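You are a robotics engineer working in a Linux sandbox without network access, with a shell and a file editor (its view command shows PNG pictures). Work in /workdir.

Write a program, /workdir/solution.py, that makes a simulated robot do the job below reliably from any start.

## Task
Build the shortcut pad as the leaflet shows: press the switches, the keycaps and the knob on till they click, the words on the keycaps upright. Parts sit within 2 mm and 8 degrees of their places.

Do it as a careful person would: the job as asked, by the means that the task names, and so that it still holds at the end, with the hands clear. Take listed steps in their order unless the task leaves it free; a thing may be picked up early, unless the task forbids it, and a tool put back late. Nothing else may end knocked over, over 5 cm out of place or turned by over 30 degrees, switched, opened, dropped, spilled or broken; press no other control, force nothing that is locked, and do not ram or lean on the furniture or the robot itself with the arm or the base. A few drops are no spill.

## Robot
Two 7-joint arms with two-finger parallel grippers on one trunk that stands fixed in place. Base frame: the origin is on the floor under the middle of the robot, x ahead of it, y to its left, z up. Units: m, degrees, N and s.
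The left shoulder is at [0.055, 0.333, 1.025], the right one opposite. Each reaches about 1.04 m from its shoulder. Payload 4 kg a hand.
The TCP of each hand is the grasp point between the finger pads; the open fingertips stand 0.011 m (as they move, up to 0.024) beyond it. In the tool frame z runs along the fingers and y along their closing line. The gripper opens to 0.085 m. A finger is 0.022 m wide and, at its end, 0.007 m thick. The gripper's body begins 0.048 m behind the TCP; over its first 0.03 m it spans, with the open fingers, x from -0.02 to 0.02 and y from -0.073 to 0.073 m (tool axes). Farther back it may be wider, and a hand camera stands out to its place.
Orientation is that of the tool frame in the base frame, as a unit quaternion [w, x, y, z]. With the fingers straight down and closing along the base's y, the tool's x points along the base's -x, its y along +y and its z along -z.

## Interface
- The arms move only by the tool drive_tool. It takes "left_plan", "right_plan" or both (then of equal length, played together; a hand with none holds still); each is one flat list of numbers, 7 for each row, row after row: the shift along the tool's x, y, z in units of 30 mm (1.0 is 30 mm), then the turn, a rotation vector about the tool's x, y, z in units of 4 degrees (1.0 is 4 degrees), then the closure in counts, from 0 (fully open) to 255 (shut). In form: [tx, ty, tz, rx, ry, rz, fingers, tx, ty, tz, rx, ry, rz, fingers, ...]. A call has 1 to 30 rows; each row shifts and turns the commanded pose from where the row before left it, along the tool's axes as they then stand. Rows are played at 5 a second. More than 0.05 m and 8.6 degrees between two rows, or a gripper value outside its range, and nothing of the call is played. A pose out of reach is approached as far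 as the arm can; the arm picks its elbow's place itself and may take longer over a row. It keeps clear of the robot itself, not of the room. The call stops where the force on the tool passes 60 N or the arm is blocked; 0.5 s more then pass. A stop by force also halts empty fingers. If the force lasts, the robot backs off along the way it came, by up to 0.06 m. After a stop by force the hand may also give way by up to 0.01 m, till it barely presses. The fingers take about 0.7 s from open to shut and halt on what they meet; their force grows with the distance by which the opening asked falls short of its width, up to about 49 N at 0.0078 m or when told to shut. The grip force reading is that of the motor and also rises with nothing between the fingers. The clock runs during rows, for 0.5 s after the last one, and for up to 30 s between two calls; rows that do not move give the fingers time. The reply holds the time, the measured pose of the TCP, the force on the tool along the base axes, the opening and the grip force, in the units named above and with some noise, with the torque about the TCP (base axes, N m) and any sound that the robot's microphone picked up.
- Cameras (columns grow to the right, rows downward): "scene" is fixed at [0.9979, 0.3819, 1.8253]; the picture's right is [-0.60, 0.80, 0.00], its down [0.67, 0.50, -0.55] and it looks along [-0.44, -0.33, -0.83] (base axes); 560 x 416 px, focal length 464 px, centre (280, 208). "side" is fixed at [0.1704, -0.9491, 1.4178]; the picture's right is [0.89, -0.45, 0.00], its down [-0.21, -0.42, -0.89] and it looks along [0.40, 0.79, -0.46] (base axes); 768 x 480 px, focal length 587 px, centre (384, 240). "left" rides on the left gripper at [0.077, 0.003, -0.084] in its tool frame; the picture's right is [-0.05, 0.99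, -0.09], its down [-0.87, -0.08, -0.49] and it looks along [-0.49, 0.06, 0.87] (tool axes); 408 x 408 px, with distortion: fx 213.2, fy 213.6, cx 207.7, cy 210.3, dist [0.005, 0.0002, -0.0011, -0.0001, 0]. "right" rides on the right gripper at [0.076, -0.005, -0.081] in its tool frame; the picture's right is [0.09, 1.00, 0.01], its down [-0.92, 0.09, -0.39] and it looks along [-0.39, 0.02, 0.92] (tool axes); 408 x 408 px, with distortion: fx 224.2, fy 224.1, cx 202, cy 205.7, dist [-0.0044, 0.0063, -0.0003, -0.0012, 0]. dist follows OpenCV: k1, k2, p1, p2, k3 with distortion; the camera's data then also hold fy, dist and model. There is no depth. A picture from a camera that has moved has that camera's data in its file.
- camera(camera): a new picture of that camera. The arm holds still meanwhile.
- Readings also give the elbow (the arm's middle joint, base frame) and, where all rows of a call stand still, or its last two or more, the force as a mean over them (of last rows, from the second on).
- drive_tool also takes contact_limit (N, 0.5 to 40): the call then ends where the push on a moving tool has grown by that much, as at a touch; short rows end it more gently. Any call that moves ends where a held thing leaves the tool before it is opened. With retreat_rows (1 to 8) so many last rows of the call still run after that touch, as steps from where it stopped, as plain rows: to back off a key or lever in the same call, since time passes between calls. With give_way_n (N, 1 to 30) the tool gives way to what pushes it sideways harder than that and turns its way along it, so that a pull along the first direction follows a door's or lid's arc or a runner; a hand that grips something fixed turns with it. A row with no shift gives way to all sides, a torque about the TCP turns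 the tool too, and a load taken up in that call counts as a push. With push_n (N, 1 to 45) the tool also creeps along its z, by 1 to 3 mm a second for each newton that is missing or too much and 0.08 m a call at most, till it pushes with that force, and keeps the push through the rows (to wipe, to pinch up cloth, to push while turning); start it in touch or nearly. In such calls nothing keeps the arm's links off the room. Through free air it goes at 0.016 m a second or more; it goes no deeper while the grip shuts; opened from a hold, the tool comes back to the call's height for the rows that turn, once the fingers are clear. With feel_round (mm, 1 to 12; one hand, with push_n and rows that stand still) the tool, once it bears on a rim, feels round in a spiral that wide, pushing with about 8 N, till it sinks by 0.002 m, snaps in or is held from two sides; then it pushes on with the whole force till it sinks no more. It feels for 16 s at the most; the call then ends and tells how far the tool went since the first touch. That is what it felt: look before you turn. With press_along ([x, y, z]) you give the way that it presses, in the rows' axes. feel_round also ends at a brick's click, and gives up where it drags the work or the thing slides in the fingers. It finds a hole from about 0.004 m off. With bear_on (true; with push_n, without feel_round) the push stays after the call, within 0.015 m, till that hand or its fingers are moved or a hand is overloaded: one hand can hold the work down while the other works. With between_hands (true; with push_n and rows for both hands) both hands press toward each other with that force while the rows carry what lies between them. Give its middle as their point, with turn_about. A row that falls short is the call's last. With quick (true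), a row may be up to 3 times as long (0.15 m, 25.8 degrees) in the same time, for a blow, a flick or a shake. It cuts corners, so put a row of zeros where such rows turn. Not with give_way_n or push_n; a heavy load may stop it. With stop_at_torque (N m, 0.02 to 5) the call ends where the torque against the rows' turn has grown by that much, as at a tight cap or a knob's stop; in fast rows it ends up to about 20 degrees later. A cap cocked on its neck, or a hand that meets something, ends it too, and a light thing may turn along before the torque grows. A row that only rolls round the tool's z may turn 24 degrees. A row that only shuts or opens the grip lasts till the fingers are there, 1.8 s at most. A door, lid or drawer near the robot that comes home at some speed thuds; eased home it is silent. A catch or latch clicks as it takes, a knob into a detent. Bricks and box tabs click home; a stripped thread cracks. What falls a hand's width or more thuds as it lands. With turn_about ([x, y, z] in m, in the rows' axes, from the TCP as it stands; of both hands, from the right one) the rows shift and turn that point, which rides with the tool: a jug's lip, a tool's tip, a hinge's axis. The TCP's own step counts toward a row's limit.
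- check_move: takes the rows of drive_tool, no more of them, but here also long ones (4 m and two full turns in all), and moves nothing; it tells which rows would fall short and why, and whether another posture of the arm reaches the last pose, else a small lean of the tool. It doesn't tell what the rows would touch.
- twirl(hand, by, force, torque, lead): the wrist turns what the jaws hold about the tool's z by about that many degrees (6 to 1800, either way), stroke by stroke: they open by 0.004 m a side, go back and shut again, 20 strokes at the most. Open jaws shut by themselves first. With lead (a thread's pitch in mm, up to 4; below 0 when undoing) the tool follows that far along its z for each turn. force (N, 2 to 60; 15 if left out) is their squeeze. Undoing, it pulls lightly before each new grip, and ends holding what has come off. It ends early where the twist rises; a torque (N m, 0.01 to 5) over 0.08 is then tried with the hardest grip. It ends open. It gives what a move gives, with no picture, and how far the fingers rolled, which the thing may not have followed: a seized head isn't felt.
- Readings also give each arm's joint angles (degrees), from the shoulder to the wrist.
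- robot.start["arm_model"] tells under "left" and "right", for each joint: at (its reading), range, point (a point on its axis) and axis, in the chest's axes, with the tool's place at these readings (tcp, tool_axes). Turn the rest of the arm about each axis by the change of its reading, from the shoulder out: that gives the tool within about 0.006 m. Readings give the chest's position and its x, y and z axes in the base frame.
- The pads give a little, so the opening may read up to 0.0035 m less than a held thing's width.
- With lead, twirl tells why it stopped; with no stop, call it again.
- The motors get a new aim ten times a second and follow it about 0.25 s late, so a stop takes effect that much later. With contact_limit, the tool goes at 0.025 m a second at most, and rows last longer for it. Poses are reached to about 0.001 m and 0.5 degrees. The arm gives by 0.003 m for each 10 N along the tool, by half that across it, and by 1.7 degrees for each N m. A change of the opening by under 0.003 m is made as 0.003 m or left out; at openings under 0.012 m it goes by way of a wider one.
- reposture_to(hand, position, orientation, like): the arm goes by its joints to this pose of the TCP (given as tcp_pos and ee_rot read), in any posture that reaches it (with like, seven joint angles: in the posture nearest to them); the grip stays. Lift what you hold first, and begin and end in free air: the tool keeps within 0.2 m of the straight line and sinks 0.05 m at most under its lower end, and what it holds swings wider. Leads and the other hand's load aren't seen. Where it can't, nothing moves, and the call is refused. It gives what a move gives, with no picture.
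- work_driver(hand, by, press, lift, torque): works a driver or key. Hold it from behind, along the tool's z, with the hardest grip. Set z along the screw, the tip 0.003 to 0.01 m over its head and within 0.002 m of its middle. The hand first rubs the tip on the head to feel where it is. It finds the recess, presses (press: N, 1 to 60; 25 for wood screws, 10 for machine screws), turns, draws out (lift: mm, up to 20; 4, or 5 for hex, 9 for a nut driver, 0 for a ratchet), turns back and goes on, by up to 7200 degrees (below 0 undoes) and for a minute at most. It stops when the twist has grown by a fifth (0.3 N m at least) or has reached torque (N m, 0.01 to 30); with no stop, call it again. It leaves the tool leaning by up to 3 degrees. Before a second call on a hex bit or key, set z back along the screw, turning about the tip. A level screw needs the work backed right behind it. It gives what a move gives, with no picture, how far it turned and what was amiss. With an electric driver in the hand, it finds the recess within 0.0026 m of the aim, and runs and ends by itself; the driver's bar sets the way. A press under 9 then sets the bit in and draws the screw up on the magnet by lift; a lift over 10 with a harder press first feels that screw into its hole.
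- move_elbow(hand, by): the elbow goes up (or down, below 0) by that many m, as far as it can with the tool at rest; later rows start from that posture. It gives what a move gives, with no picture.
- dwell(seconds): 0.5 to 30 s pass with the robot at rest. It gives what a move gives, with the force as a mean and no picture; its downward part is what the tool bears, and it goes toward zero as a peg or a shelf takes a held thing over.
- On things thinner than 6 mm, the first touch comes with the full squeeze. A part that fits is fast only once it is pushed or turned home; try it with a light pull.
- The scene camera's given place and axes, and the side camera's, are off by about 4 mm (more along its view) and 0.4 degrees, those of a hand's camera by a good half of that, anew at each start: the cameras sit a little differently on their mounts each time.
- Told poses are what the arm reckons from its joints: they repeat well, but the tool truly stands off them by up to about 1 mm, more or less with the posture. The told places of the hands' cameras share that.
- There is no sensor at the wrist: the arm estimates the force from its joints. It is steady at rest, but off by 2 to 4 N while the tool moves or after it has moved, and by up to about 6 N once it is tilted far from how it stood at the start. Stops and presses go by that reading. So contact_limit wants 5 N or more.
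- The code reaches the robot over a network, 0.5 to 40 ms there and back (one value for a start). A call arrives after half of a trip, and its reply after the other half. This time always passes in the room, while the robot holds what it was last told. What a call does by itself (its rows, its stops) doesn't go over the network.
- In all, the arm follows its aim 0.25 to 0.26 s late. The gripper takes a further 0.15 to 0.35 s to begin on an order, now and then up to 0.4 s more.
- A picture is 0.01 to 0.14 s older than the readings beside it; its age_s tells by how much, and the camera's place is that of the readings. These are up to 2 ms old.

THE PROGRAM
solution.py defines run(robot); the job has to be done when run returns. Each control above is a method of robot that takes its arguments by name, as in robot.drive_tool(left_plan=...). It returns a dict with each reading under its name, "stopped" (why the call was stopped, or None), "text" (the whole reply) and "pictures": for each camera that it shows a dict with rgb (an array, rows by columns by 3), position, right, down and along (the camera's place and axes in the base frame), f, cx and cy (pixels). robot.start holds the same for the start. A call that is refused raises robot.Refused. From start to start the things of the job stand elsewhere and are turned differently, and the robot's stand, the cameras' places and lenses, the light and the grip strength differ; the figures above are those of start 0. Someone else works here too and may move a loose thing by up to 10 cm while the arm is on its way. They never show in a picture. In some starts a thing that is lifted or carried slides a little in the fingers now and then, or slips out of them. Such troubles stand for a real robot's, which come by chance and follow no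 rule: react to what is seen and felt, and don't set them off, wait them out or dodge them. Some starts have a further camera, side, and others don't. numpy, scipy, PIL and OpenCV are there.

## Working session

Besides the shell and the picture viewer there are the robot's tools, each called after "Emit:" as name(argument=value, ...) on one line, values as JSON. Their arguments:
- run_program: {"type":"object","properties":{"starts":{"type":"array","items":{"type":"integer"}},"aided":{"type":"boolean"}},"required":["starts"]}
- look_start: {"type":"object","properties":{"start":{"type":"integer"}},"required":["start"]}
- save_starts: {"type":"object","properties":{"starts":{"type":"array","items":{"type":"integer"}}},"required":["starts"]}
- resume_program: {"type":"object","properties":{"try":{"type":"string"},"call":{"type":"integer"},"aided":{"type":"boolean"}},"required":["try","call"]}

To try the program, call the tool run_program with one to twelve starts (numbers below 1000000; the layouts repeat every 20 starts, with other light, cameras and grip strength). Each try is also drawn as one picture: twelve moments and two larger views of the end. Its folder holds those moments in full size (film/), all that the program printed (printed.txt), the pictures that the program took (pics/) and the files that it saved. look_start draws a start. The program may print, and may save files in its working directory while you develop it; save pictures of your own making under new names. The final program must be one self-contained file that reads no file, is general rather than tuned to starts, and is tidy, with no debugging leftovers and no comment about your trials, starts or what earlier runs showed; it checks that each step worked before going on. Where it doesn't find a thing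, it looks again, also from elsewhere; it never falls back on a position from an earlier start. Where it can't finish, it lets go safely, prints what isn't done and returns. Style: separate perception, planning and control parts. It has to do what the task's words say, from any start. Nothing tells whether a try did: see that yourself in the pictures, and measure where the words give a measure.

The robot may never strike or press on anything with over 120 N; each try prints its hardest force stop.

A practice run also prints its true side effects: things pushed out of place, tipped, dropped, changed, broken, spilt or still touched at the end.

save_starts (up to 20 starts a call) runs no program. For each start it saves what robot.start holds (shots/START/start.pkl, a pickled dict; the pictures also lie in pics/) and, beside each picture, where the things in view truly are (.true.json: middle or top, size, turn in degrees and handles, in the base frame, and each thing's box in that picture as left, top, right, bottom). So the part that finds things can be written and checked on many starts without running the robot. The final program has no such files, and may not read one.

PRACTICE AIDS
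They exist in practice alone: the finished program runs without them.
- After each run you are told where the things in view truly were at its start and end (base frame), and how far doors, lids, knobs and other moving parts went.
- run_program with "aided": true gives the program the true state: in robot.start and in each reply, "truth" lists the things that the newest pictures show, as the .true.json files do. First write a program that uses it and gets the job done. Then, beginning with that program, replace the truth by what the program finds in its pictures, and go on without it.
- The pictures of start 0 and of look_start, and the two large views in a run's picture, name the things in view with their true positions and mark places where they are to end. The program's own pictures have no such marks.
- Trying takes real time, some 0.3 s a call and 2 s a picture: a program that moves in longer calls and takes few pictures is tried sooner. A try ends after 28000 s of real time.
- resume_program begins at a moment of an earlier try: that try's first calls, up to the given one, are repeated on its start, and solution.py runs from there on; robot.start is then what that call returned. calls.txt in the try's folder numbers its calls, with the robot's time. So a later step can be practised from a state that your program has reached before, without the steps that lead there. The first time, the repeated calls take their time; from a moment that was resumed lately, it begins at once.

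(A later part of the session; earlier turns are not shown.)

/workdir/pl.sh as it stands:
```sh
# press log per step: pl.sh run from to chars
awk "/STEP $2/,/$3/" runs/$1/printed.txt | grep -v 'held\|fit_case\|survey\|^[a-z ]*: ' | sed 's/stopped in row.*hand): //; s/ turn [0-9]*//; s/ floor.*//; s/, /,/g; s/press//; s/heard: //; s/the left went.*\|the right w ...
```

Emit:
run_program(starts=[13112,14113,15114,16115,17116,18117,19118,20119,21102,22103,23105,24111])

```text
start 13112: the program ran to its end; ended at 585 s after 390 calls; force stops 0; side effects: none; picture: runs/036_start13112/film.png
truly, at the start (base frame, m): shortcut pad case middle [0.57, -0.243, 0.884], turned -130.0 degrees; key switch middle [0.556, -0.41, 0.881], turned 57.0 degrees; key switch middle [0.526, -0.433, 0.881], turned 7.0 degrees; key switch middle [0.499, -0.495, 0.881], turned 11.0 degrees; key switch middle [0.526, -0.378, 0.881], turned 152.0 degrees; key switch middle [0.485, -0.396, 0.881], turned -122.0 degrees; key switch middle [0.442, -0.483, 0.881], turned 1.0 degrees; blue keycap middle [0.597, -0.005, 0.877], turned 134.0 degrees; green keycap middle [0.659, 0.037, 0.877], turned -32.0 degrees; yellow keycap middle [0.65, 0.076, 0.877], turned 127.0 degrees; white keycap middle [0.612, 0.038, 0.877], turned -35.0 degrees; red keycap middle [0.603, 0.115, 0.877], turned -56.0 degrees; purple keycap middle [0.636, -0.014, 0.877], turned -67.0 degrees; volume knob middle [0.608, -0.063, 0.88], turned 102.0 degrees; switch tray middle [0.505, -0.436, 0.884], turned -117.0 degrees; rechargeable battery middle [0.617, -0.491, 0.893], turned -72.0 degrees
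truly, at the end (base frame, m): shortcut pad case middle [0.57, -0.242, 0.884], turned -131.0 degrees; key switch middle [0.623, -0.209, 0.891], turned 50.0 degrees; key switch middle [0.599, -0.237, 0.891], turned 49.0 degrees; key switch middle [0.571, -0.213, 0.891], turned -40.0 degrees; key switch middle [0.575, -0.265, 0.891], turned 140.0 degrees; key switch middle [0.595, -0.185, 0.891], turned -41.0 degrees; key switch middle [0.547, -0.241, 0.891], turned -42.0 degrees; blue keycap middle [0.623, -0.209, 0.901], turned -131.0 degrees; green keycap middle [0.599, -0.237, 0.901], turned -131.0 degrees; yellow keycap middle [0.575, -0.265, 0.901], turned -130.0 degrees; white keycap middle [0.595, -0.185, 0.901], turned -131.0 degrees; red keycap middle [0.571, -0.213, 0.901], turned -130.0 degrees; purple keycap middle [0.547, -0.241, 0.901], turned -131.0 degrees; volume knob middle [0.531, -0.288, 0.899], turned 122.0 degrees; switch tray middle [0.507, -0.436, 0.884], turned -116.0 degrees; rechargeable battery middle [0.617, -0.491, 0.893], turned -72.0 degrees

start 14113: the program ran to its end; ended at 697 s after 504 calls; force stops 0; side effects: none; picture: runs/036_start14113/film.png
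truly, at the start (base frame, m): shortcut pad case middle [0.627, -0.028, 0.876], turned -74.0 degrees; key switch middle [0.676, -0.192, 0.872], turned -94.0 degrees; key switch middle [0.673, -0.238, 0.872], turned -94.0 degrees; key switch middle [0.67, -0.284, 0.872], turned -94.0 degrees; key switch middle [0.632, -0.189, 0.872], turned -94.0 degrees; key switch middle [0.628, -0.235, 0.872], turned -94.0 degrees; key switch middle [0.625, -0.281, 0.872], turned -94.0 degrees; blue keycap middle [0.559, 0.236, 0.869], turned -88.0 degrees; green keycap middle [0.609, 0.288, 0.869], turned -88.0 degrees; yellow keycap middle [0.56, 0.186, 0.869], turned -88.0 degrees; white keycap middle [0.613, 0.188, 0.869], turned -88.0 degrees; red keycap middle [0.611, 0.238, 0.869], turned -88.0 degrees; purple keycap middle [0.557, 0.286, 0.869], turned -88.0 degrees; volume knob middle [0.59, 0.132, 0.872], turned -88.0 degrees; keycap tray middle [0.588, 0.207, 0.875], turned -88.0 degrees; switch tray middle [0.652, -0.237, 0.875], turned -94.0 degrees
truly, at the end (base frame, m): shortcut pad case middle [0.632, -0.026, 0.876], turned -75.0 degrees; key switch middle [0.644, 0.001, 0.883], turned -74.0 degrees; key switch middle [0.598, 0.027, 0.883], turned -75.0 degrees; key switch middle [0.608, -0.009, 0.883], turned -75.0 degrees; key switch middle [0.653, -0.035, 0.883], turned -75.0 degrees; key switch middle [0.634, 0.037, 0.883], turned -75.0 degrees; key switch middle [0.618, -0.044, 0.883], turned -75.0 degrees; blue keycap middle [0.634, 0.037, 0.893], turned -75.0 degrees; green keycap middle [0.644, 0.001, 0.893], turned -74.0 degrees; yellow keycap middle [0.653, -0.035, 0.893], turned -75.0 degrees; white keycap middle [0.598, 0.027, 0.893], turned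 -74.0 degrees; red keycap middle [0.608, -0.009, 0.893], turned -75.0 degrees; purple keycap middle [0.618, -0.044, 0.893], turned -75.0 degrees; volume knob middle [0.647, -0.084, 0.89], turned -131.0 degrees

start 15114: the program ran to its end; ended at 673 s after 455 calls; force stops 0; side effects: none; picture: runs/036_start15114/film.png
truly, at the start (base frame, m): shortcut pad case middle [0.512, -0.106, 0.881], turned -109.0 degrees; key switch middle [0.524, -0.284, 0.878], turned -80.0 degrees; key switch middle [0.524, -0.32, 0.878], turned -174.0 degrees; key switch middle [0.511, -0.361, 0.878], turned -24.0 degrees; key switch middle [0.471, -0.294, 0.878], turned -166.0 degrees; key switch middle [0.474, -0.349, 0.878], turned 152.0 degrees; key switch middle [0.455, -0.397, 0.878], turned -115.0 degrees; blue keycap middle [0.527, 0.19, 0.875], turned 155.0 degrees; green keycap middle [0.593, 0.222, 0.875], turned -90.0 degrees; yellow keycap middle [0.512, 0.124, 0.875], turned 36.0 degrees; white keycap middle [0.561, 0.157, 0.875], turned -127.0 degrees; red keycap middle [0.547, 0.231, 0.875], turned -133.0 degrees; purple keycap middle [0.551, 0.093, 0.875], turned -103.0 degrees; volume knob middle [0.499, 0.074, 0.878], turned -50.0 degrees; switch tray middle [0.497, -0.332, 0.88], turned -81.0 degrees; keycap tray middle [0.534, 0.138, 0.881], turned -113.0 degrees
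truly, at the end (base frame, m): shortcut pad case middle [0.508, -0.109, 0.881], turned -111.0 degrees; key switch middle [0.52, -0.129, 0.888], turned -111.0 degrees; key switch middle [0.547, -0.06, 0.888], turned -21.0 degrees; key switch middle [0.534, -0.095, 0.888], turned 69.0 degrees; key switch middle [0.486, -0.116, 0.888], turned -111.0 degrees; key switch middle [0.513, -0.047, 0.888], turned -111.0 degrees; key switch middle [0.499, -0.081, 0.888], turned -111.0 degrees; blue keycap middle [0.547, -0.06, 0.898], turned -111.0 degrees; green keycap middle [0.534, -0.094, 0.898], turned -111.0 degrees; yellow keycap middle [0.52, -0.129, 0.898], turned -111.0 degrees; white keycap middle [0.513, -0.047, 0.898], turned -110.0 degrees; red keycap middle [0.499, -0.081, 0.898], turned -114.0 degrees; purple keycap middle [0.486, -0.116, 0.898], turned -111.0 degrees; volume knob middle [0.486, -0.165, 0.896], turned -41.0 degrees; shortcut pad leaflet middle [0.46, -0.67, 0.989], turned -101.0 degrees; switch tray middle [0.496, -0.331, 0.88], turned -81.0 degrees

start 16115: the program ran to its end; ended at 723 s after 503 calls; force stops 0; side effects: none; picture: runs/036_start16115/film.png
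truly, at the start (base frame, m): shortcut pad case middle [0.613, -0.202, 0.88], turned -118.0 degrees; key switch middle [0.565, -0.384, 0.877], turned 168.0 degrees; key switch middle [0.591, -0.421, 0.877], turned -69.0 degrees; key switch middle [0.543, -0.47, 0.877], turned -42.0 degrees; key switch middle [0.511, -0.363, 0.877], turned -40.0 degrees; key switch middle [0.529, -0.392, 0.877], turned -54.0 degrees; key switch middle [0.494, -0.451, 0.877], turned 115.0 degrees; blue keycap middle [0.662, 0.094, 0.874], turned 11.0 degrees; green keycap middle [0.624, 0.084, 0.874], turned 13.0 degrees; yellow keycap middle [0.672, 0.044, 0.874], turned -84.0 degrees; white keycap middle [0.607, 0.011, 0.874], turned -160.0 degrees; red keycap middle [0.644, 0.128, 0.874], turned -149.0 degrees; purple keycap middle [0.642, 0.022, 0.874], turned 30.0 degrees; volume knob middle [0.6, -0.041, 0.877], turned 149.0 degrees; keycap tray middle [0.635, 0.037, 0.879], turned -114.0 degrees; switch tray middle [0.552, -0.414, 0.88], turned -106.0 degrees
truly, at the end (base frame, m): shortcut pad case middle [0.615, -0.2, 0.88], turned -118.0 degrees; key switch middle [0.592, -0.203, 0.887], turned 152.0 degrees; key switch middle [0.642, -0.188, 0.887], turned -117.0 degrees; key switch middle [0.624, -0.221, 0.887], turned -118.0 degrees; key switch middle [0.626, -0.138, 0.887], turned 62.0 degrees; key switch middle [0.659, -0.155, 0.887], turned -28.0 degrees; key switch middle [0.609, -0.171, 0.887], turned 62.0 degrees; blue keycap middle [0.659, -0.155, 0.898], turned -118.0 degrees; green keycap middle [0.642, -0.188, 0.898], turned -118.0 degrees; yellow keycap middle [0.624, -0.221, 0.898], turned -117.0 degrees; white keycap middle [0.626, -0.138, 0.898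], turned -118.0 degrees; red keycap middle [0.609, -0.171, 0.898], turned -118.0 degrees; purple keycap middle [0.592, -0.203, 0.898], turned -117.0 degrees; volume knob middle [0.587, -0.253, 0.895], turned 61.0 degrees; switch tray middle [0.552, -0.414, 0.88], turned -106.0 degrees; shortcut pad leaflet middle [0.472, -0.74, 1.003], turned -103.0 degrees
truly, parts that move: hot air gun trigger slides from 0 (shut) to 9 (open) mm: -0 at the start, -0 to -0 on the way, -0 at the end

start 17116: the program ran to its end; ended at 675 s after 475 calls; force stops 0; side effects: none; picture: runs/036_start17116/film.png
truly, at the start (base frame, m): shortcut pad case middle [0.644, 0.067, 0.872], turned -85.0 degrees; key switch middle [0.663, -0.1, 0.869], turned -85.0 degrees; key switch middle [0.667, -0.149, 0.869], turned -85.0 degrees; key switch middle [0.671, -0.198, 0.869], turned -85.0 degrees; key switch middle [0.612, -0.104, 0.869], turned -85.0 degrees; key switch middle [0.617, -0.153, 0.869], turned -85.0 degrees; key switch middle [0.621, -0.202, 0.869], turned -85.0 degrees; blue keycap middle [0.573, 0.32, 0.866], turned -77.0 degrees; green keycap middle [0.611, 0.378, 0.866], turned -77.0 degrees; yellow keycap middle [0.583, 0.275, 0.866], turned -77.0 degrees; white keycap middle [0.632, 0.286, 0.866], turned -77.0 degrees; red keycap middle [0.622, 0.332, 0.866], turned -77.0 degrees; purple keycap middle [0.562, 0.366, 0.866], turned -77.0 degrees; volume knob middle [0.621, 0.23, 0.869], turned -77.0 degrees; keycap tray middle [0.605, 0.299, 0.872], turned -77.0 degrees; shortcut pad leaflet middle [0.66, -0.488, 0.995], turned -84.0 degrees
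truly, at the end (base frame, m): shortcut pad case middle [0.662, 0.061, 0.872], turned -87.0 degrees; key switch middle [0.679, 0.085, 0.879], turned -87.0 degrees; key switch middle [0.681, 0.048, 0.879], turned -87.0 degrees; key switch middle [0.644, 0.046, 0.879], turned 93.0 degrees; key switch middle [0.677, 0.122, 0.879], turned -87.0 degrees; key switch middle [0.64, 0.12, 0.879], turned -87.0 degrees; key switch middle [0.642, 0.083, 0.879], turned 3.0 degrees; blue keycap middle [0.677, 0.122, 0.889], turned -85.0 degrees; green keycap middle [0.679, 0.085, 0.889], turned -86.0 degrees; yellow keycap middle [0.681, 0.048, 0.889], turned -87.0 degrees; white keycap middle [0.64, 0.12, 0.889], turned -86.0 degrees; red keycap middle [0.642, 0.083, 0.889], turned -86.0 degrees; purple keycap middle [0.644, 0.046, 0.889], turned -87.0 degrees; volume knob middle [0.665, 0.001, 0.887], turned -73.0 degrees; shortcut pad leaflet middle [0.66, -0.488, 0.995], turned -84.0 degrees

start 18117: the program ran to its end; ended at 560 s after 393 calls; force stops 0; side effects: none; picture: runs/036_start18117/film.png
truly, at the start (base frame, m): shortcut pad case middle [0.582, 0.089, 0.868], turned -80.0 degrees; key switch middle [0.647, -0.067, 0.865], turned -84.0 degrees; key switch middle [0.653, -0.116, 0.865], turned -84.0 degrees; key switch middle [0.658, -0.164, 0.865], turned -84.0 degrees; key switch middle [0.601, -0.072, 0.865], turned -84.0 degrees; key switch middle [0.606, -0.121, 0.865], turned -84.0 degrees; key switch middle [0.612, -0.17, 0.865], turned -84.0 degrees; blue keycap middle [0.531, 0.349, 0.861], turned -80.0 degrees; green keycap middle [0.575, 0.406, 0.861], turned -80.0 degrees; yellow keycap middle [0.54, 0.302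, 0.861], turned -80.0 degrees; white keycap middle [0.591, 0.311, 0.861], turned -80.0 degrees; red keycap middle [0.583, 0.359, 0.861], turned -80.0 degrees; purple keycap middle [0.523, 0.397, 0.861], turned -80.0 degrees; volume knob middle [0.577, 0.254, 0.864], turned -80.0 degrees; shortcut pad leaflet middle [0.697, -0.477, 0.985], turned -77.0 degrees; keycap tray middle [0.564, 0.326, 0.866], turned -80.0 degrees
truly, at the end (base frame, m): shortcut pad case middle [0.583, 0.088, 0.868], turned -80.0 degrees; key switch middle [0.598, 0.114, 0.875], turned -81.0 degrees; key switch middle [0.604, 0.078, 0.875], turned -80.0 degrees; key switch middle [0.561, 0.108, 0.875], turned -81.0 degrees; key switch middle [0.591, 0.151, 0.875], turned -81.0 degrees; key switch middle [0.555, 0.144, 0.875], turned -81.0 degrees; key switch middle [0.567, 0.072, 0.875], turned -81.0 degrees; blue keycap middle [0.591, 0.151, 0.885], turned -80.0 degrees; green keycap middle [0.598, 0.114, 0.885], turned -80.0 degrees; yellow keycap middle [0.604, 0.078, 0.885], turned -81.0 degrees; white keycap middle [0.555, 0.144, 0.885], turned -80.0 degrees; red keycap middle [0.561, 0.108, 0.885], turned -80.0 degrees; purple keycap middle [0.567, 0.072, 0.885], turned -80.0 degrees; volume knob middle [0.593, 0.029, 0.883], turned -68.0 degrees; keycap tray middle [0.564, 0.326, 0.866], turned -80.0 degrees

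start 19118: the program ran to its end; ended at 611 s after 418 calls; force stops 0; side effects: none; picture: runs/036_start19118/film.png
truly, at the start (base frame, m): shortcut pad case middle [0.544, -0.004, 0.867], turned -76.0 degrees; key switch middle [0.613, -0.16, 0.864], turned -133.0 degrees; key switch middle [0.624, -0.195, 0.864], turned -11.0 degrees; key switch middle [0.634, -0.25, 0.864], turned -87.0 degrees; key switch middle [0.561, -0.168, 0.864], turned 82.0 degrees; key switch middle [0.545, -0.201, 0.864], turned 25.0 degrees; key switch middle [0.576, -0.258, 0.864], turned -157.0 degrees; blue keycap middle [0.471, 0.267, 0.861], turned -123.0 degrees; green keycap middle [0.537, 0.343, 0.861], turned 124.0 degrees; yellow keycap middle [0.489, 0.313, 0.861], turned -57.0 degrees; white keycap middle [0.541, 0.285, 0.861], turned -171.0 degrees; red keycap middle [0.537, 0.245, 0.861], turned 111.0 degrees; purple keycap middle [0.475, 0.22, 0.861], turned -54.0 degrees; volume knob middle [0.509, 0.171, 0.864], turned -45.0 degrees; switch tray middle [0.589, -0.21, 0.866], turned -91.0 degrees; keycap tray middle [0.512, 0.254, 0.866], turned -85.0 degrees
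truly, at the end (base frame, m): shortcut pad case middle [0.544, -0.006, 0.867], turned -77.0 degrees; key switch middle [0.566, -0.016, 0.874], turned -77.0 degrees; key switch middle [0.521, 0.012, 0.874], turned 13.0 degrees; key switch middle [0.557, 0.02, 0.874], turned -76.0 degrees; key switch middle [0.549, 0.056, 0.874], turned 14.0 degrees; key switch middle [0.513, 0.048, 0.874], turned 13.0 degrees; key switch middle [0.53, -0.024, 0.874], turned -167.0 degrees; blue keycap middle [0.549, 0.056, 0.885], turned -77.0 degrees; green keycap middle [0.557, 0.02, 0.885], turned -77.0 degrees; yellow keycap middle [0.566, -0.016, 0.885], turned -78.0 degrees; white keycap middle [0.513, 0.048, 0.885], turned -78.0 degrees; red keycap middle [0.521, 0.012, 0.885], turned -77.0 degrees; purple keycap middle [0.53, -0.024, 0.885], turned -77.0 degrees; volume knob middle [0.558, -0.065, 0.882], turned -92.0 degrees; shortcut pad leaflet middle [0.641, -0.551, 0.987], turned -79.0 degrees; keycap tray middle [0.512, 0.254, 0.866], turned -85.0 degrees

start 20119: the program ran to its end; ended at 685 s after 461 calls; force stops 0; side effects: none; picture: runs/036_start20119/film.png
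truly, at the start (base frame, m): shortcut pad case middle [0.591, -0.053, 0.87], turned -108.0 degrees; key switch middle [0.615, -0.2, 0.867], turned -44.0 degrees; key switch middle [0.575, -0.292, 0.867], turned -141.0 degrees; key switch middle [0.586, -0.343, 0.867], turned -62.0 degrees; key switch middle [0.548, -0.207, 0.867], turned -27.0 degrees; key switch middle [0.545, -0.253, 0.867], turned -62.0 degrees; key switch middle [0.519, -0.321, 0.867], turned -121.0 degrees; blue keycap middle [0.63, 0.172, 0.863], turned -155.0 degrees; green keycap middle [0.641, 0.287, 0.863], turned 140.0 degrees; yellow keycap middle [0.565, 0.181, 0.863], turned 161.0 degrees; white keycap middle [0.54, 0.288, 0.863], turned 176.0 degrees; red keycap middle [0.633, 0.248, 0.863], turned -136.0 degrees; purple keycap middle [0.579, 0.225, 0.863], turned 174.0 degrees; volume knob middle [0.617, 0.114, 0.866], turned 52.0 degrees; keycap tray middle [0.603, 0.211, 0.868], turned -82.0 degrees; switch tray middle [0.572, -0.27, 0.87], turned -103.0 degrees
truly, at the end (base frame, m): shortcut pad case middle [0.604, -0.063, 0.87], turned -108.0 degrees; key switch middle [0.605, 0.0, 0.877], turned -18.0 degrees; key switch middle [0.64, -0.011, 0.877], turned -108.0 degrees; key switch middle [0.617, -0.082, 0.877], turned -18.0 degrees; key switch middle [0.629, -0.047, 0.877], turned -18.0 degrees; key switch middle [0.594, -0.035, 0.877], turned -108.0 degrees; blue keycap middle [0.64, -0.011, 0.887], turned -107.0 degrees; green keycap middle [0.629, -0.047, 0.887], turned -107.0 degrees; yellow keycap middle [0.617, -0.082, 0.887], turned -109.0 degrees; white keycap middle [0.605, 0.0, 0.887], turned -107.0 degrees; red keycap middle [0.594, -0.035, 0.887],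 turned -108.0 degrees; purple keycap middle [0.582, -0.07, 0.887], turned -108.0 degrees; volume knob middle [0.585, -0.12, 0.884], turned 89.0 degrees; shortcut pad leaflet middle [0.527, -0.603, 0.985], turned -96.0 degrees; switch tray middle [0.572, -0.27, 0.87], turned -103.0 degrees

start 21102: the program ran to its end; ended at 683 s after 489 calls; force stops 0; side effects: none; picture: runs/036_start21102/film.png
truly, at the start (base frame, m): shortcut pad case middle [0.627, 0.136, 0.869], turned -76.0 degrees; key switch middle [0.705, -0.019, 0.865], turned -82.0 degrees; key switch middle [0.712, -0.07, 0.865], turned -82.0 degrees; key switch middle [0.72, -0.122, 0.865], turned -82.0 degrees; key switch middle [0.658, -0.026, 0.865], turned -82.0 degrees; key switch middle [0.665, -0.077, 0.865], turned -82.0 degrees; key switch middle [0.672, -0.129, 0.865], turned -82.0 degrees; blue keycap middle [0.566, 0.397, 0.862], turned -76.0 degrees; green keycap middle [0.602, 0.457, 0.862], turned -76.0 degrees; yellow keycap middle [0.579, 0.35, 0.862], turned -76.0 degrees; white keycap middle [0.626, 0.362, 0.862], turned -76.0 degrees; red keycap middle [0.614, 0.409, 0.862], turned -76.0 degrees; purple keycap middle [0.554, 0.445, 0.862], turned -76.0 degrees; volume knob middle [0.618, 0.304, 0.865], turned -76.0 degrees; keycap tray middle [0.6, 0.375, 0.868], turned -76.0 degrees; shortcut pad leaflet middle [0.782, -0.414, 0.979], turned -77.0 degrees
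truly, at the end (base frame, m): shortcut pad case middle [0.63, 0.135, 0.869], turned -76.0 degrees; key switch middle [0.633, 0.197, 0.876], turned -76.0 degrees; key switch middle [0.597, 0.188, 0.876], turned -76.0 degrees; key switch middle [0.615, 0.117, 0.876], turned -76.0 degrees; key switch middle [0.642, 0.161, 0.876], turned -76.0 degrees; key switch middle [0.606, 0.153, 0.876], turned -76.0 degrees; key switch middle [0.651, 0.125, 0.876], turned -77.0 degrees; blue keycap middle [0.633, 0.197, 0.886], turned -76.0 degrees; green keycap middle [0.642, 0.161, 0.886], turned -76.0 degrees; yellow keycap middle [0.651, 0.125, 0.886], turned -76.0 degrees; white keycap middle [0.597, 0.188, 0.886], turned -76.0 degrees; red keycap middle [0.606, 0.153, 0.886], turned -76.0 degrees; purple keycap middle [0.615, 0.117, 0.886], turned -77.0 degrees; volume knob middle [0.644, 0.076, 0.883], turned -62.0 degrees; keycap tray middle [0.6, 0.375, 0.868], turned -76.0 degrees

start 22103: the program ran to its end; ended at 714 s after 494 calls; force stops 0; side effects: none; picture: runs/036_start22103/film.png
truly, at the start (base frame, m): shortcut pad case middle [0.63, -0.137, 0.875], turned -92.0 degrees; key switch middle [0.648, -0.351, 0.872], turned -150.0 degrees; key switch middle [0.639, -0.387, 0.872], turned 34.0 degrees; key switch middle [0.589, -0.43, 0.872], turned -5.0 degrees; key switch middle [0.613, -0.321, 0.872], turned 80.0 degrees; key switch middle [0.589, -0.366, 0.872], turned 48.0 degrees; key switch middle [0.543, -0.398, 0.872], turned -145.0 degrees; blue keycap middle [0.726, 0.174, 0.869], turned -29.0 degrees; green keycap middle [0.661, 0.126, 0.869], turned 46.0 degrees; yellow keycap middle [0.674, 0.081, 0.869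], turned 32.0 degrees; white keycap middle [0.714, 0.122, 0.869], turned -67.0 degrees; red keycap middle [0.671, 0.183, 0.869], turned 5.0 degrees; purple keycap middle [0.724, 0.089, 0.869], turned 107.0 degrees; volume knob middle [0.671, 0.015, 0.872], turned -144.0 degrees; switch tray middle [0.612, -0.369, 0.875], turned -123.0 degrees; keycap tray middle [0.694, 0.085, 0.875], turned -97.0 degrees
truly, at the end (base frame, m): shortcut pad case middle [0.632, -0.136, 0.875], turned -93.0 degrees; key switch middle [0.65, -0.151, 0.882], turned 177.0 degrees; key switch middle [0.617, -0.075, 0.882], turned -3.0 degrees; key switch middle [0.613, -0.149, 0.882], turned -94.0 degrees; key switch middle [0.652, -0.114, 0.882], turned 87.0 degrees; key switch middle [0.653, -0.077, 0.882], turned 86.0 degrees; key switch middle [0.615, -0.112, 0.882], turned -93.0 degrees; blue keycap middle [0.653, -0.077, 0.892], turned -93.0 degrees; green keycap middle [0.652, -0.114, 0.892], turned -93.0 degrees; yellow keycap middle [0.65, -0.151, 0.892], turned -94.0 degrees; white keycap middle [0.617, -0.075, 0.892], turned -93.0 degrees; red keycap middle [0.615, -0.112, 0.892], turned -92.0 degrees; purple keycap middle [0.613, -0.149, 0.892], turned -93.0 degrees; volume knob middle [0.629, -0.196, 0.89], turned -172.0 degrees; switch tray middle [0.612, -0.369, 0.875], turned -123.0 degrees; shortcut pad leaflet middle [0.552, -0.712, 0.983], turned -98.0 degrees

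start 23105: the program ran to its end; ended at 677 s after 453 calls; force stops 0; side effects: none; picture: runs/036_start23105/film.png
truly, at the start (base frame, m): shortcut pad case middle [0.68, 0.149, 0.873], turned -81.0 degrees; key switch middle [0.714, -0.014, 0.87], turned -130.0 degrees; key switch middle [0.686, -0.065, 0.87], turned 179.0 degrees; key switch middle [0.693, -0.115, 0.87], turned 57.0 degrees; key switch middle [0.658, -0.041, 0.87], turned 84.0 degrees; key switch middle [0.656, -0.098, 0.87], turned 109.0 degrees; key switch middle [0.657, -0.146, 0.87], turned -75.0 degrees; blue keycap middle [0.576, 0.461, 0.866], turned 131.0 degrees; green keycap middle [0.598, 0.428, 0.866], turned -100.0 degrees; yellow keycap middle [0.656, 0.382, 0.866], turned -31.0 degrees; white keycap middle [0.679, 0.416, 0.866], turned 94.0 degrees; red keycap middle [0.608, 0.333, 0.866], turned -17.0 degrees; purple keycap middle [0.665, 0.467, 0.866], turned -60.0 degrees; volume knob middle [0.631, 0.294, 0.869], turned -102.0 degrees; keycap tray middle [0.641, 0.386, 0.871], turned -80.0 degrees; shortcut pad leaflet middle [0.719, -0.407, 0.996], turned -86.0 degrees
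truly, at the end (base frame, m): shortcut pad case middle [0.68, 0.148, 0.873], turned -81.0 degrees; key switch middle [0.7, 0.137, 0.88], turned -81.0 degrees; key switch middle [0.689, 0.21, 0.88], turned -171.0 degrees; key switch middle [0.658, 0.168, 0.88], turned 99.0 degrees; key switch middle [0.695, 0.173, 0.88], turned 99.0 degrees; key switch middle [0.652, 0.204, 0.88], turned -172.0 degrees; key switch middle [0.664, 0.131, 0.88], turned 8.0 degrees; blue keycap middle [0.689, 0.21, 0.89], turned -82.0 degrees; green keycap middle [0.695, 0.173, 0.89], turned -81.0 degrees; yellow keycap middle [0.7, 0.137, 0.89], turned -81.0 degrees; white keycap middle [0.652, 0.204, 0.89], turned -81.0 degrees; red keycap middle [0.658, 0.168, 0.89], turned -81.0 degrees; purple keycap middle [0.664, 0.131, 0.89], turned -77.0 degrees; volume knob middle [0.689, 0.089, 0.888], turned -64.0 degrees
truly, parts that move: hot air gun trigger slides from 0 (shut) to 9 (open) mm: -0 at the start, -0 to -0 on the way, -0 at the end

start 24111: the program ran to its end; ended at 697 s after 466 calls; force stops 0; side effects: none; picture: runs/036_start24111/film.png
truly, at the start (base frame, m): shortcut pad case middle [0.667, -0.127, 0.881], turned -112.0 degrees; key switch middle [0.619, -0.3, 0.878], turned 119.0 degrees; key switch middle [0.629, -0.337, 0.878], turned -145.0 degrees; key switch middle [0.606, -0.375, 0.878], turned -115.0 degrees; key switch middle [0.581, -0.291, 0.878], turned 74.0 degrees; key switch middle [0.571, -0.34, 0.878], turned -3.0 degrees; key switch middle [0.57, -0.371, 0.878], turned -103.0 degrees; blue keycap middle [0.632, 0.158, 0.874], turned 116.0 degrees; green keycap middle [0.628, 0.238, 0.874], turned 144.0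 degrees; yellow keycap middle [0.579, 0.247, 0.874], turned -167.0 degrees; white keycap middle [0.664, 0.119, 0.874], turned 149.0 degrees; red keycap middle [0.598, 0.098, 0.874], turned -41.0 degrees; purple keycap middle [0.58, 0.17, 0.874], turned -97.0 degrees; volume knob middle [0.641, 0.082, 0.877], turned 72.0 degrees; keycap tray middle [0.626, 0.139, 0.879], turned -78.0 degrees; switch tray middle [0.6, -0.333, 0.881], turned -107.0 degrees
truly, at the end (base frame, m): shortcut pad case middle [0.667, -0.127, 0.881], turned -112.0 degrees; key switch middle [0.706, -0.078, 0.888], turned 159.0 degrees; key switch middle [0.692, -0.113, 0.888], turned 159.0 degrees; key switch middle [0.672, -0.065, 0.888], turned -22.0 degrees; key switch middle [0.679, -0.147, 0.888], turned 68.0 degrees; key switch middle [0.658, -0.099, 0.888], turned -111.0 degrees; key switch middle [0.644, -0.133, 0.888], turned 158.0 degrees; blue keycap middle [0.706, -0.078, 0.898], turned -111.0 degrees; green keycap middle [0.692, -0.113, 0.898], turned -112.0 degrees; yellow keycap middle [0.679, -0.147, 0.898], turned -112.0 degrees; white keycap middle [0.672, -0.065, 0.898], turned -112.0 degrees; red keycap middle [0.658, -0.099, 0.898], turned -112.0 degrees; purple keycap middle [0.644, -0.133, 0.898], turned -111.0 degrees; volume knob middle [0.644, -0.183, 0.896], turned 94.0 degrees; shortcut pad leaflet middle [0.554, -0.646, 0.992], turned -94.0 degrees; switch tray middle [0.6, -0.333, 0.881], turned -107.0 degrees
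```

```bash
cd /workdir; python3 lg.py '036*' 0; grep 'pop\|blocked\|TROUBLE\|ALERT\|Not done\|Stopped\|!!' runs/036*/printed.txt | sed 's/runs.036_start//; s/.printed.txt//' | cut -c1-150
```

```text
== 6_start13112 Rf Rf R Rf R-23f R-16f RR R8 R8 R R8 R R END pics 67 real 780
== 6_start14113 R8 Rf RR>R35>R R Rf Rf L L L8 L L L8 L8 END pics 90 real 961
== 6_start15114 Rf Rf Rf R R-8f R L L-8 L L L L Lf END pics 65 real 939
== 6_start16115 R R R-16 RR>Rf R-8 Rf R23R23 R8 R8 R R16 R8 R END pics 81 real 1067
== 6_start17116 L8L8f L16f R8R8 R8 R-8f R-8f L L L L L L L8 END pics 70 real 944
== 6_start18117 R8f R8f R8f R8f Rf Rf L L L L L L L END pics 66 real 749
== 6_start19118 R Rf Rf R Rf R L8 L L L L L Lf END pics 67 real 841
== 6_start20119 R R Rf R R-8f R-16 L L L-8 LL L L L8 END pics 68 real 1004
== 6_start21102 L16L16 L8f R16R16 R16 R8f R8 L L L L L L Lf END pics 70 real 933
== 6_start22103 Rf R R Rf R Rf L8 R16 R16 L8L8 L8L8 R16 R8 END pics 73 real 982
== 6_start23105 L16L16f L8 L16f L16f L16f R-23R-23f L-23 L L L L L L8 END pics 71 real 937
== 6_start24111 R8 R Rf R-8 R R-8f L16 L16 L23 L16 R8R8 R16 R8R24>R END pics 91 real 940
14113:  TROUBLE #18 t145 the part slipped in the fingers
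15114:     press 20  [0.2, 0.8, 9.0] heard: pop
15114:     press 32  [-0.2, -0.0, 19.0] heard: pop
15114:     press 20  [-0.0, 0.7, 8.8] heard: pop
15114:     press 20  [0.3, 0.5, 9.1] heard: pop
19118:   ALERT misfit #57 [0.1 4.4]
22103:   ALERT misfit #23 None
23105:   ALERT misfit #31 None
23105:   ALERT misfit #67 [0.7 4.2]
24111:  TROUBLE #35 t293 the views of the case do not agree
24111:  TROUBLE #70 t589 the fingers got no good grip
```

```bash
cd /workdir && sh pl.sh 036_start15114 switch END 420; echo; echo; sh pl.sh 036_start24111 blue END 500 | grep 'blue\|knob'; grep fit_case runs/036_start24111/printed.txt; echo; sh pl.sh 036_start23105 purple END 400; echo;  sh pl.sh 036_start16115 switch blue 500 | sed -n 5p
```

```text
 switch #1 t32; 7 [98.8,-18.2,1.5]; wall (-102,-0.07); R 0 seat; 7 [-0.1,0.3,-1.3]; 10 F3 [0.1,0.1,-5.0] ; 7 [0.1,0.1,-5.0];
 switch #15 t107; R 0 seat; 7 [-0.8,-0.1,-0.8]; 10 F3 [0.2,0.1,-5.0] ; 7 [0.2,0.1,-5.0];
 switch #18 t141; R 0 seat; 7 [-0.1,0.8,-1.1]; 10 F3 [0.4,-0.0,-5.2] ; 7 [0.4,-0.0,-5.2];
 switch #21 t170; R 0 seat; 7 [0.1,-0.0,-5.0] snap; 7 [0.1,-0.0,-5.0];
 switch #24 t200; R -8 seat; 7 [-0.1,0.0,-1.2]; 10 F3 [0.6,-0.5,-4.9] ; 7 [0.5,-0.5,-4.9];
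 switch #27 t234; R 0 seat; 7 [-0.2,0.3,-4.3]; 20 [0.2,-0.1,-5.1] snap; 7 [0.1,-0.1,-5.1];
 blue #30 t265; 7 [98.6,-17.0,0.2]; L 0 seat; 7 [-0.1,0.5,9.1]; 20 [0.2,0.8,9.0] pop; 7 [0.1,0.6,9.1] snap; 7 [-0.1,0.5,19.6]; 20 [-0.2,0.9,19.2]; 32 [-0.2,1.0,18.9]; 45 [-0.4,0.6,17.9] snap; 7 [-0.4,0.5,18.3];
 green #47 t371; L -8 seat; 7 [-0.1,0.0,9.2]; 20 [0.3,0.6,9.1]; 7 [0.3,0.5,9.2]; 7 [-0.3,-0.6,19.7]; 20 [-0.2,-0.1,19.2]; 32 [-0.2,-0.0,19.0] pop; 45 [-0.4,-0.3,17.8] snap,snap; 7 [-0.4,-0.3,18.2];
 yellow #50 t426; L 0 seat; 7 [-0.3,0.3,9.0]; 20 [-0.0,0.7,8.8] pop; 7 [0.0,0.5,8.9] snap; 7 [0.0,0.2,19.5]; 20 [0.3,0.4,19.2]; 32 [0.4,0.5,19.1]; 45 [-0.0,0.1,17.8] snap; 7 [0.0,0.2,18.2];
 white #53 t479; L 0 seat; 7 [-0.1,0.5,9.2]; 20 [0.0,0.5,9.0]; 7 [0.0,0.6,9.2]; 7 [0.1,-0.0,19.5]; 20 [0.2,-0.1,19.2]; 32 [0.2,-0.2,19.0]; 45 [-0.2,-0.4,18.0] snap; 7 [-0.3,-0.5,18.5];
 red #56 t528; L 0 seat; 7 [0.3,0.1,9.0]; 20 [0.3,0.1,8.8]; 7 [0.3,0.2,9.0]; 7 [-0.5,-0.3,19.7]; 20 [-0.3,-0.2,19.2]; 32 [0.0,-0.0,18.9]; 45 [0.1,-0.5,17.9] snap; 7 [-0.1,-0.7,18.3];
 purple #59 t579; L 0 seat; 7 [0.2,0.3,9.7]; 20 [0.3,0.5,9.1] pop; 7 [0.3,0.4,9.2] snap; 7 [-0.3,-0.2,19.5]; 20 [-0.1,-0.1,19.1]; 32 [-0.1,-0.2,18.8]; 45 [-0.1,-0.5,17.8] snap; 7 [-0.2,-0.6,18.3];
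 knob #62 t624; L 0 seat; 7 [-0.5,0.2,10.4]; 10 F3 [3.1,-5.6,2.3] ; 7 [3.1,-5.6,2.3];All the parts are ed on.;END pics 65 real 939 ;


 blue #30 t251; 7 [100.5,-6.3,4.6]; TROUBLE #35 t293 the views of the case do not agree; 7 [99.5,-9.0,4.5]; L 16 seat; 7 [0.1,0.6,9.9]; 20 [0.1,0.1,8.8] snap; 7 [0.0,0.2,8.7];
 knob #70 t572; R 8 seat; grip 0.0 of 29.0 high 0.3/10.8; TROUBLE #70 t589 the fingers got no good grip; EXAM #76 0.84 [-245,-170,-8] 9 0.82 [-245,-170,-8] 0; EXAM #81 0.73 [-245,-168,-6] 24 0.72 [-246,-169,-7] 10; R 24 SHELF end 1; 7 [-4.6,32.1,4.2]; EXAM #87 0.85 [60,29,10] 5 0.70 [-57,37,12] 90; R 0 seat; 7 [-0.5,-0.3,6.3]; 20 [-1.0,-0.1,2.9]; 7 [-1.0,-0.1,3.1]; 7 [-0.1,0.0,20.1]; 20 [-0.0,0.0,19.9]; 32 [-0.1,0.0,19.1] snap; 7 [-0.1,-0.0,19.2];All the parts are ed on.;END pics 91 real 940 ;
  fit_case #6 [667.1, -126.4, 884.6, -111.9, 0.5, 3.3, -2.8, -0.1, 0.2, -0.4] [0.98 1.   1.   1.   0.98 0.99]
  fit_case #35 [667.4, -126.9, 884.9, -112.0, -1.4, -3.2, -0.2, -0.0, 0.0, 0.1] [0.74 1.   1.   1.   1.   1.  ]
  fit_case #41 [667.5, -126.8, 884.8, -112.0, -1.6, -3.1, -0.1, -0.0, -0.0, 0.2] [1. 1. 1. 1. 1. 1.]


 purple #65 t583; L 0 seat; 7 [0.1,0.3,9.2]; 20 [0.2,0.3,9.0]; 7 [0.2,0.4,9.1]; 7 [0.3,1.2,19.7]; 20 [0.7,1.8,19.4]; 32 [0.6,1.3,18.4] snap; 7 [0.6,1.3,18.7]; ALERT misfit #67 [0.7 4.2];
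 knob #68 t629; L 8 seat; 7 [-1.2,0.3,6.1]; 20 [-1.2,0.7,3.9]; 7 [-1.2,0.6,4.0]; 7 [0.2,0.5,20.4]; 20 [0.4,0.5,20.3]; 32 [0.5,0.7,19.2] snap; 7 [0.2,0.8,19.3];All the parts are ed on.;END pics 71 real 937 ;

 switch #21 t160; R 0 seat; 7 [-0.8,-0.2,-1.7]; 10 F3 [-4.7,-0.3,-1.8] ; 7 [249.8,3.7,-13.2]; EXAM #28 0.99 [194,-15,-8] 0; R 0 SHELF; 7 [115.9,50.0,2.4]; EXAM #34 0.98 [55,32,8] 0 0.77 [52,40,12] 89; R 0 seat; 7 [-0.8,0.3,-4.6]; 20 [-0.3,0.1,-5.6] snap; 7 [-0.4,0.2,-5.6];
```

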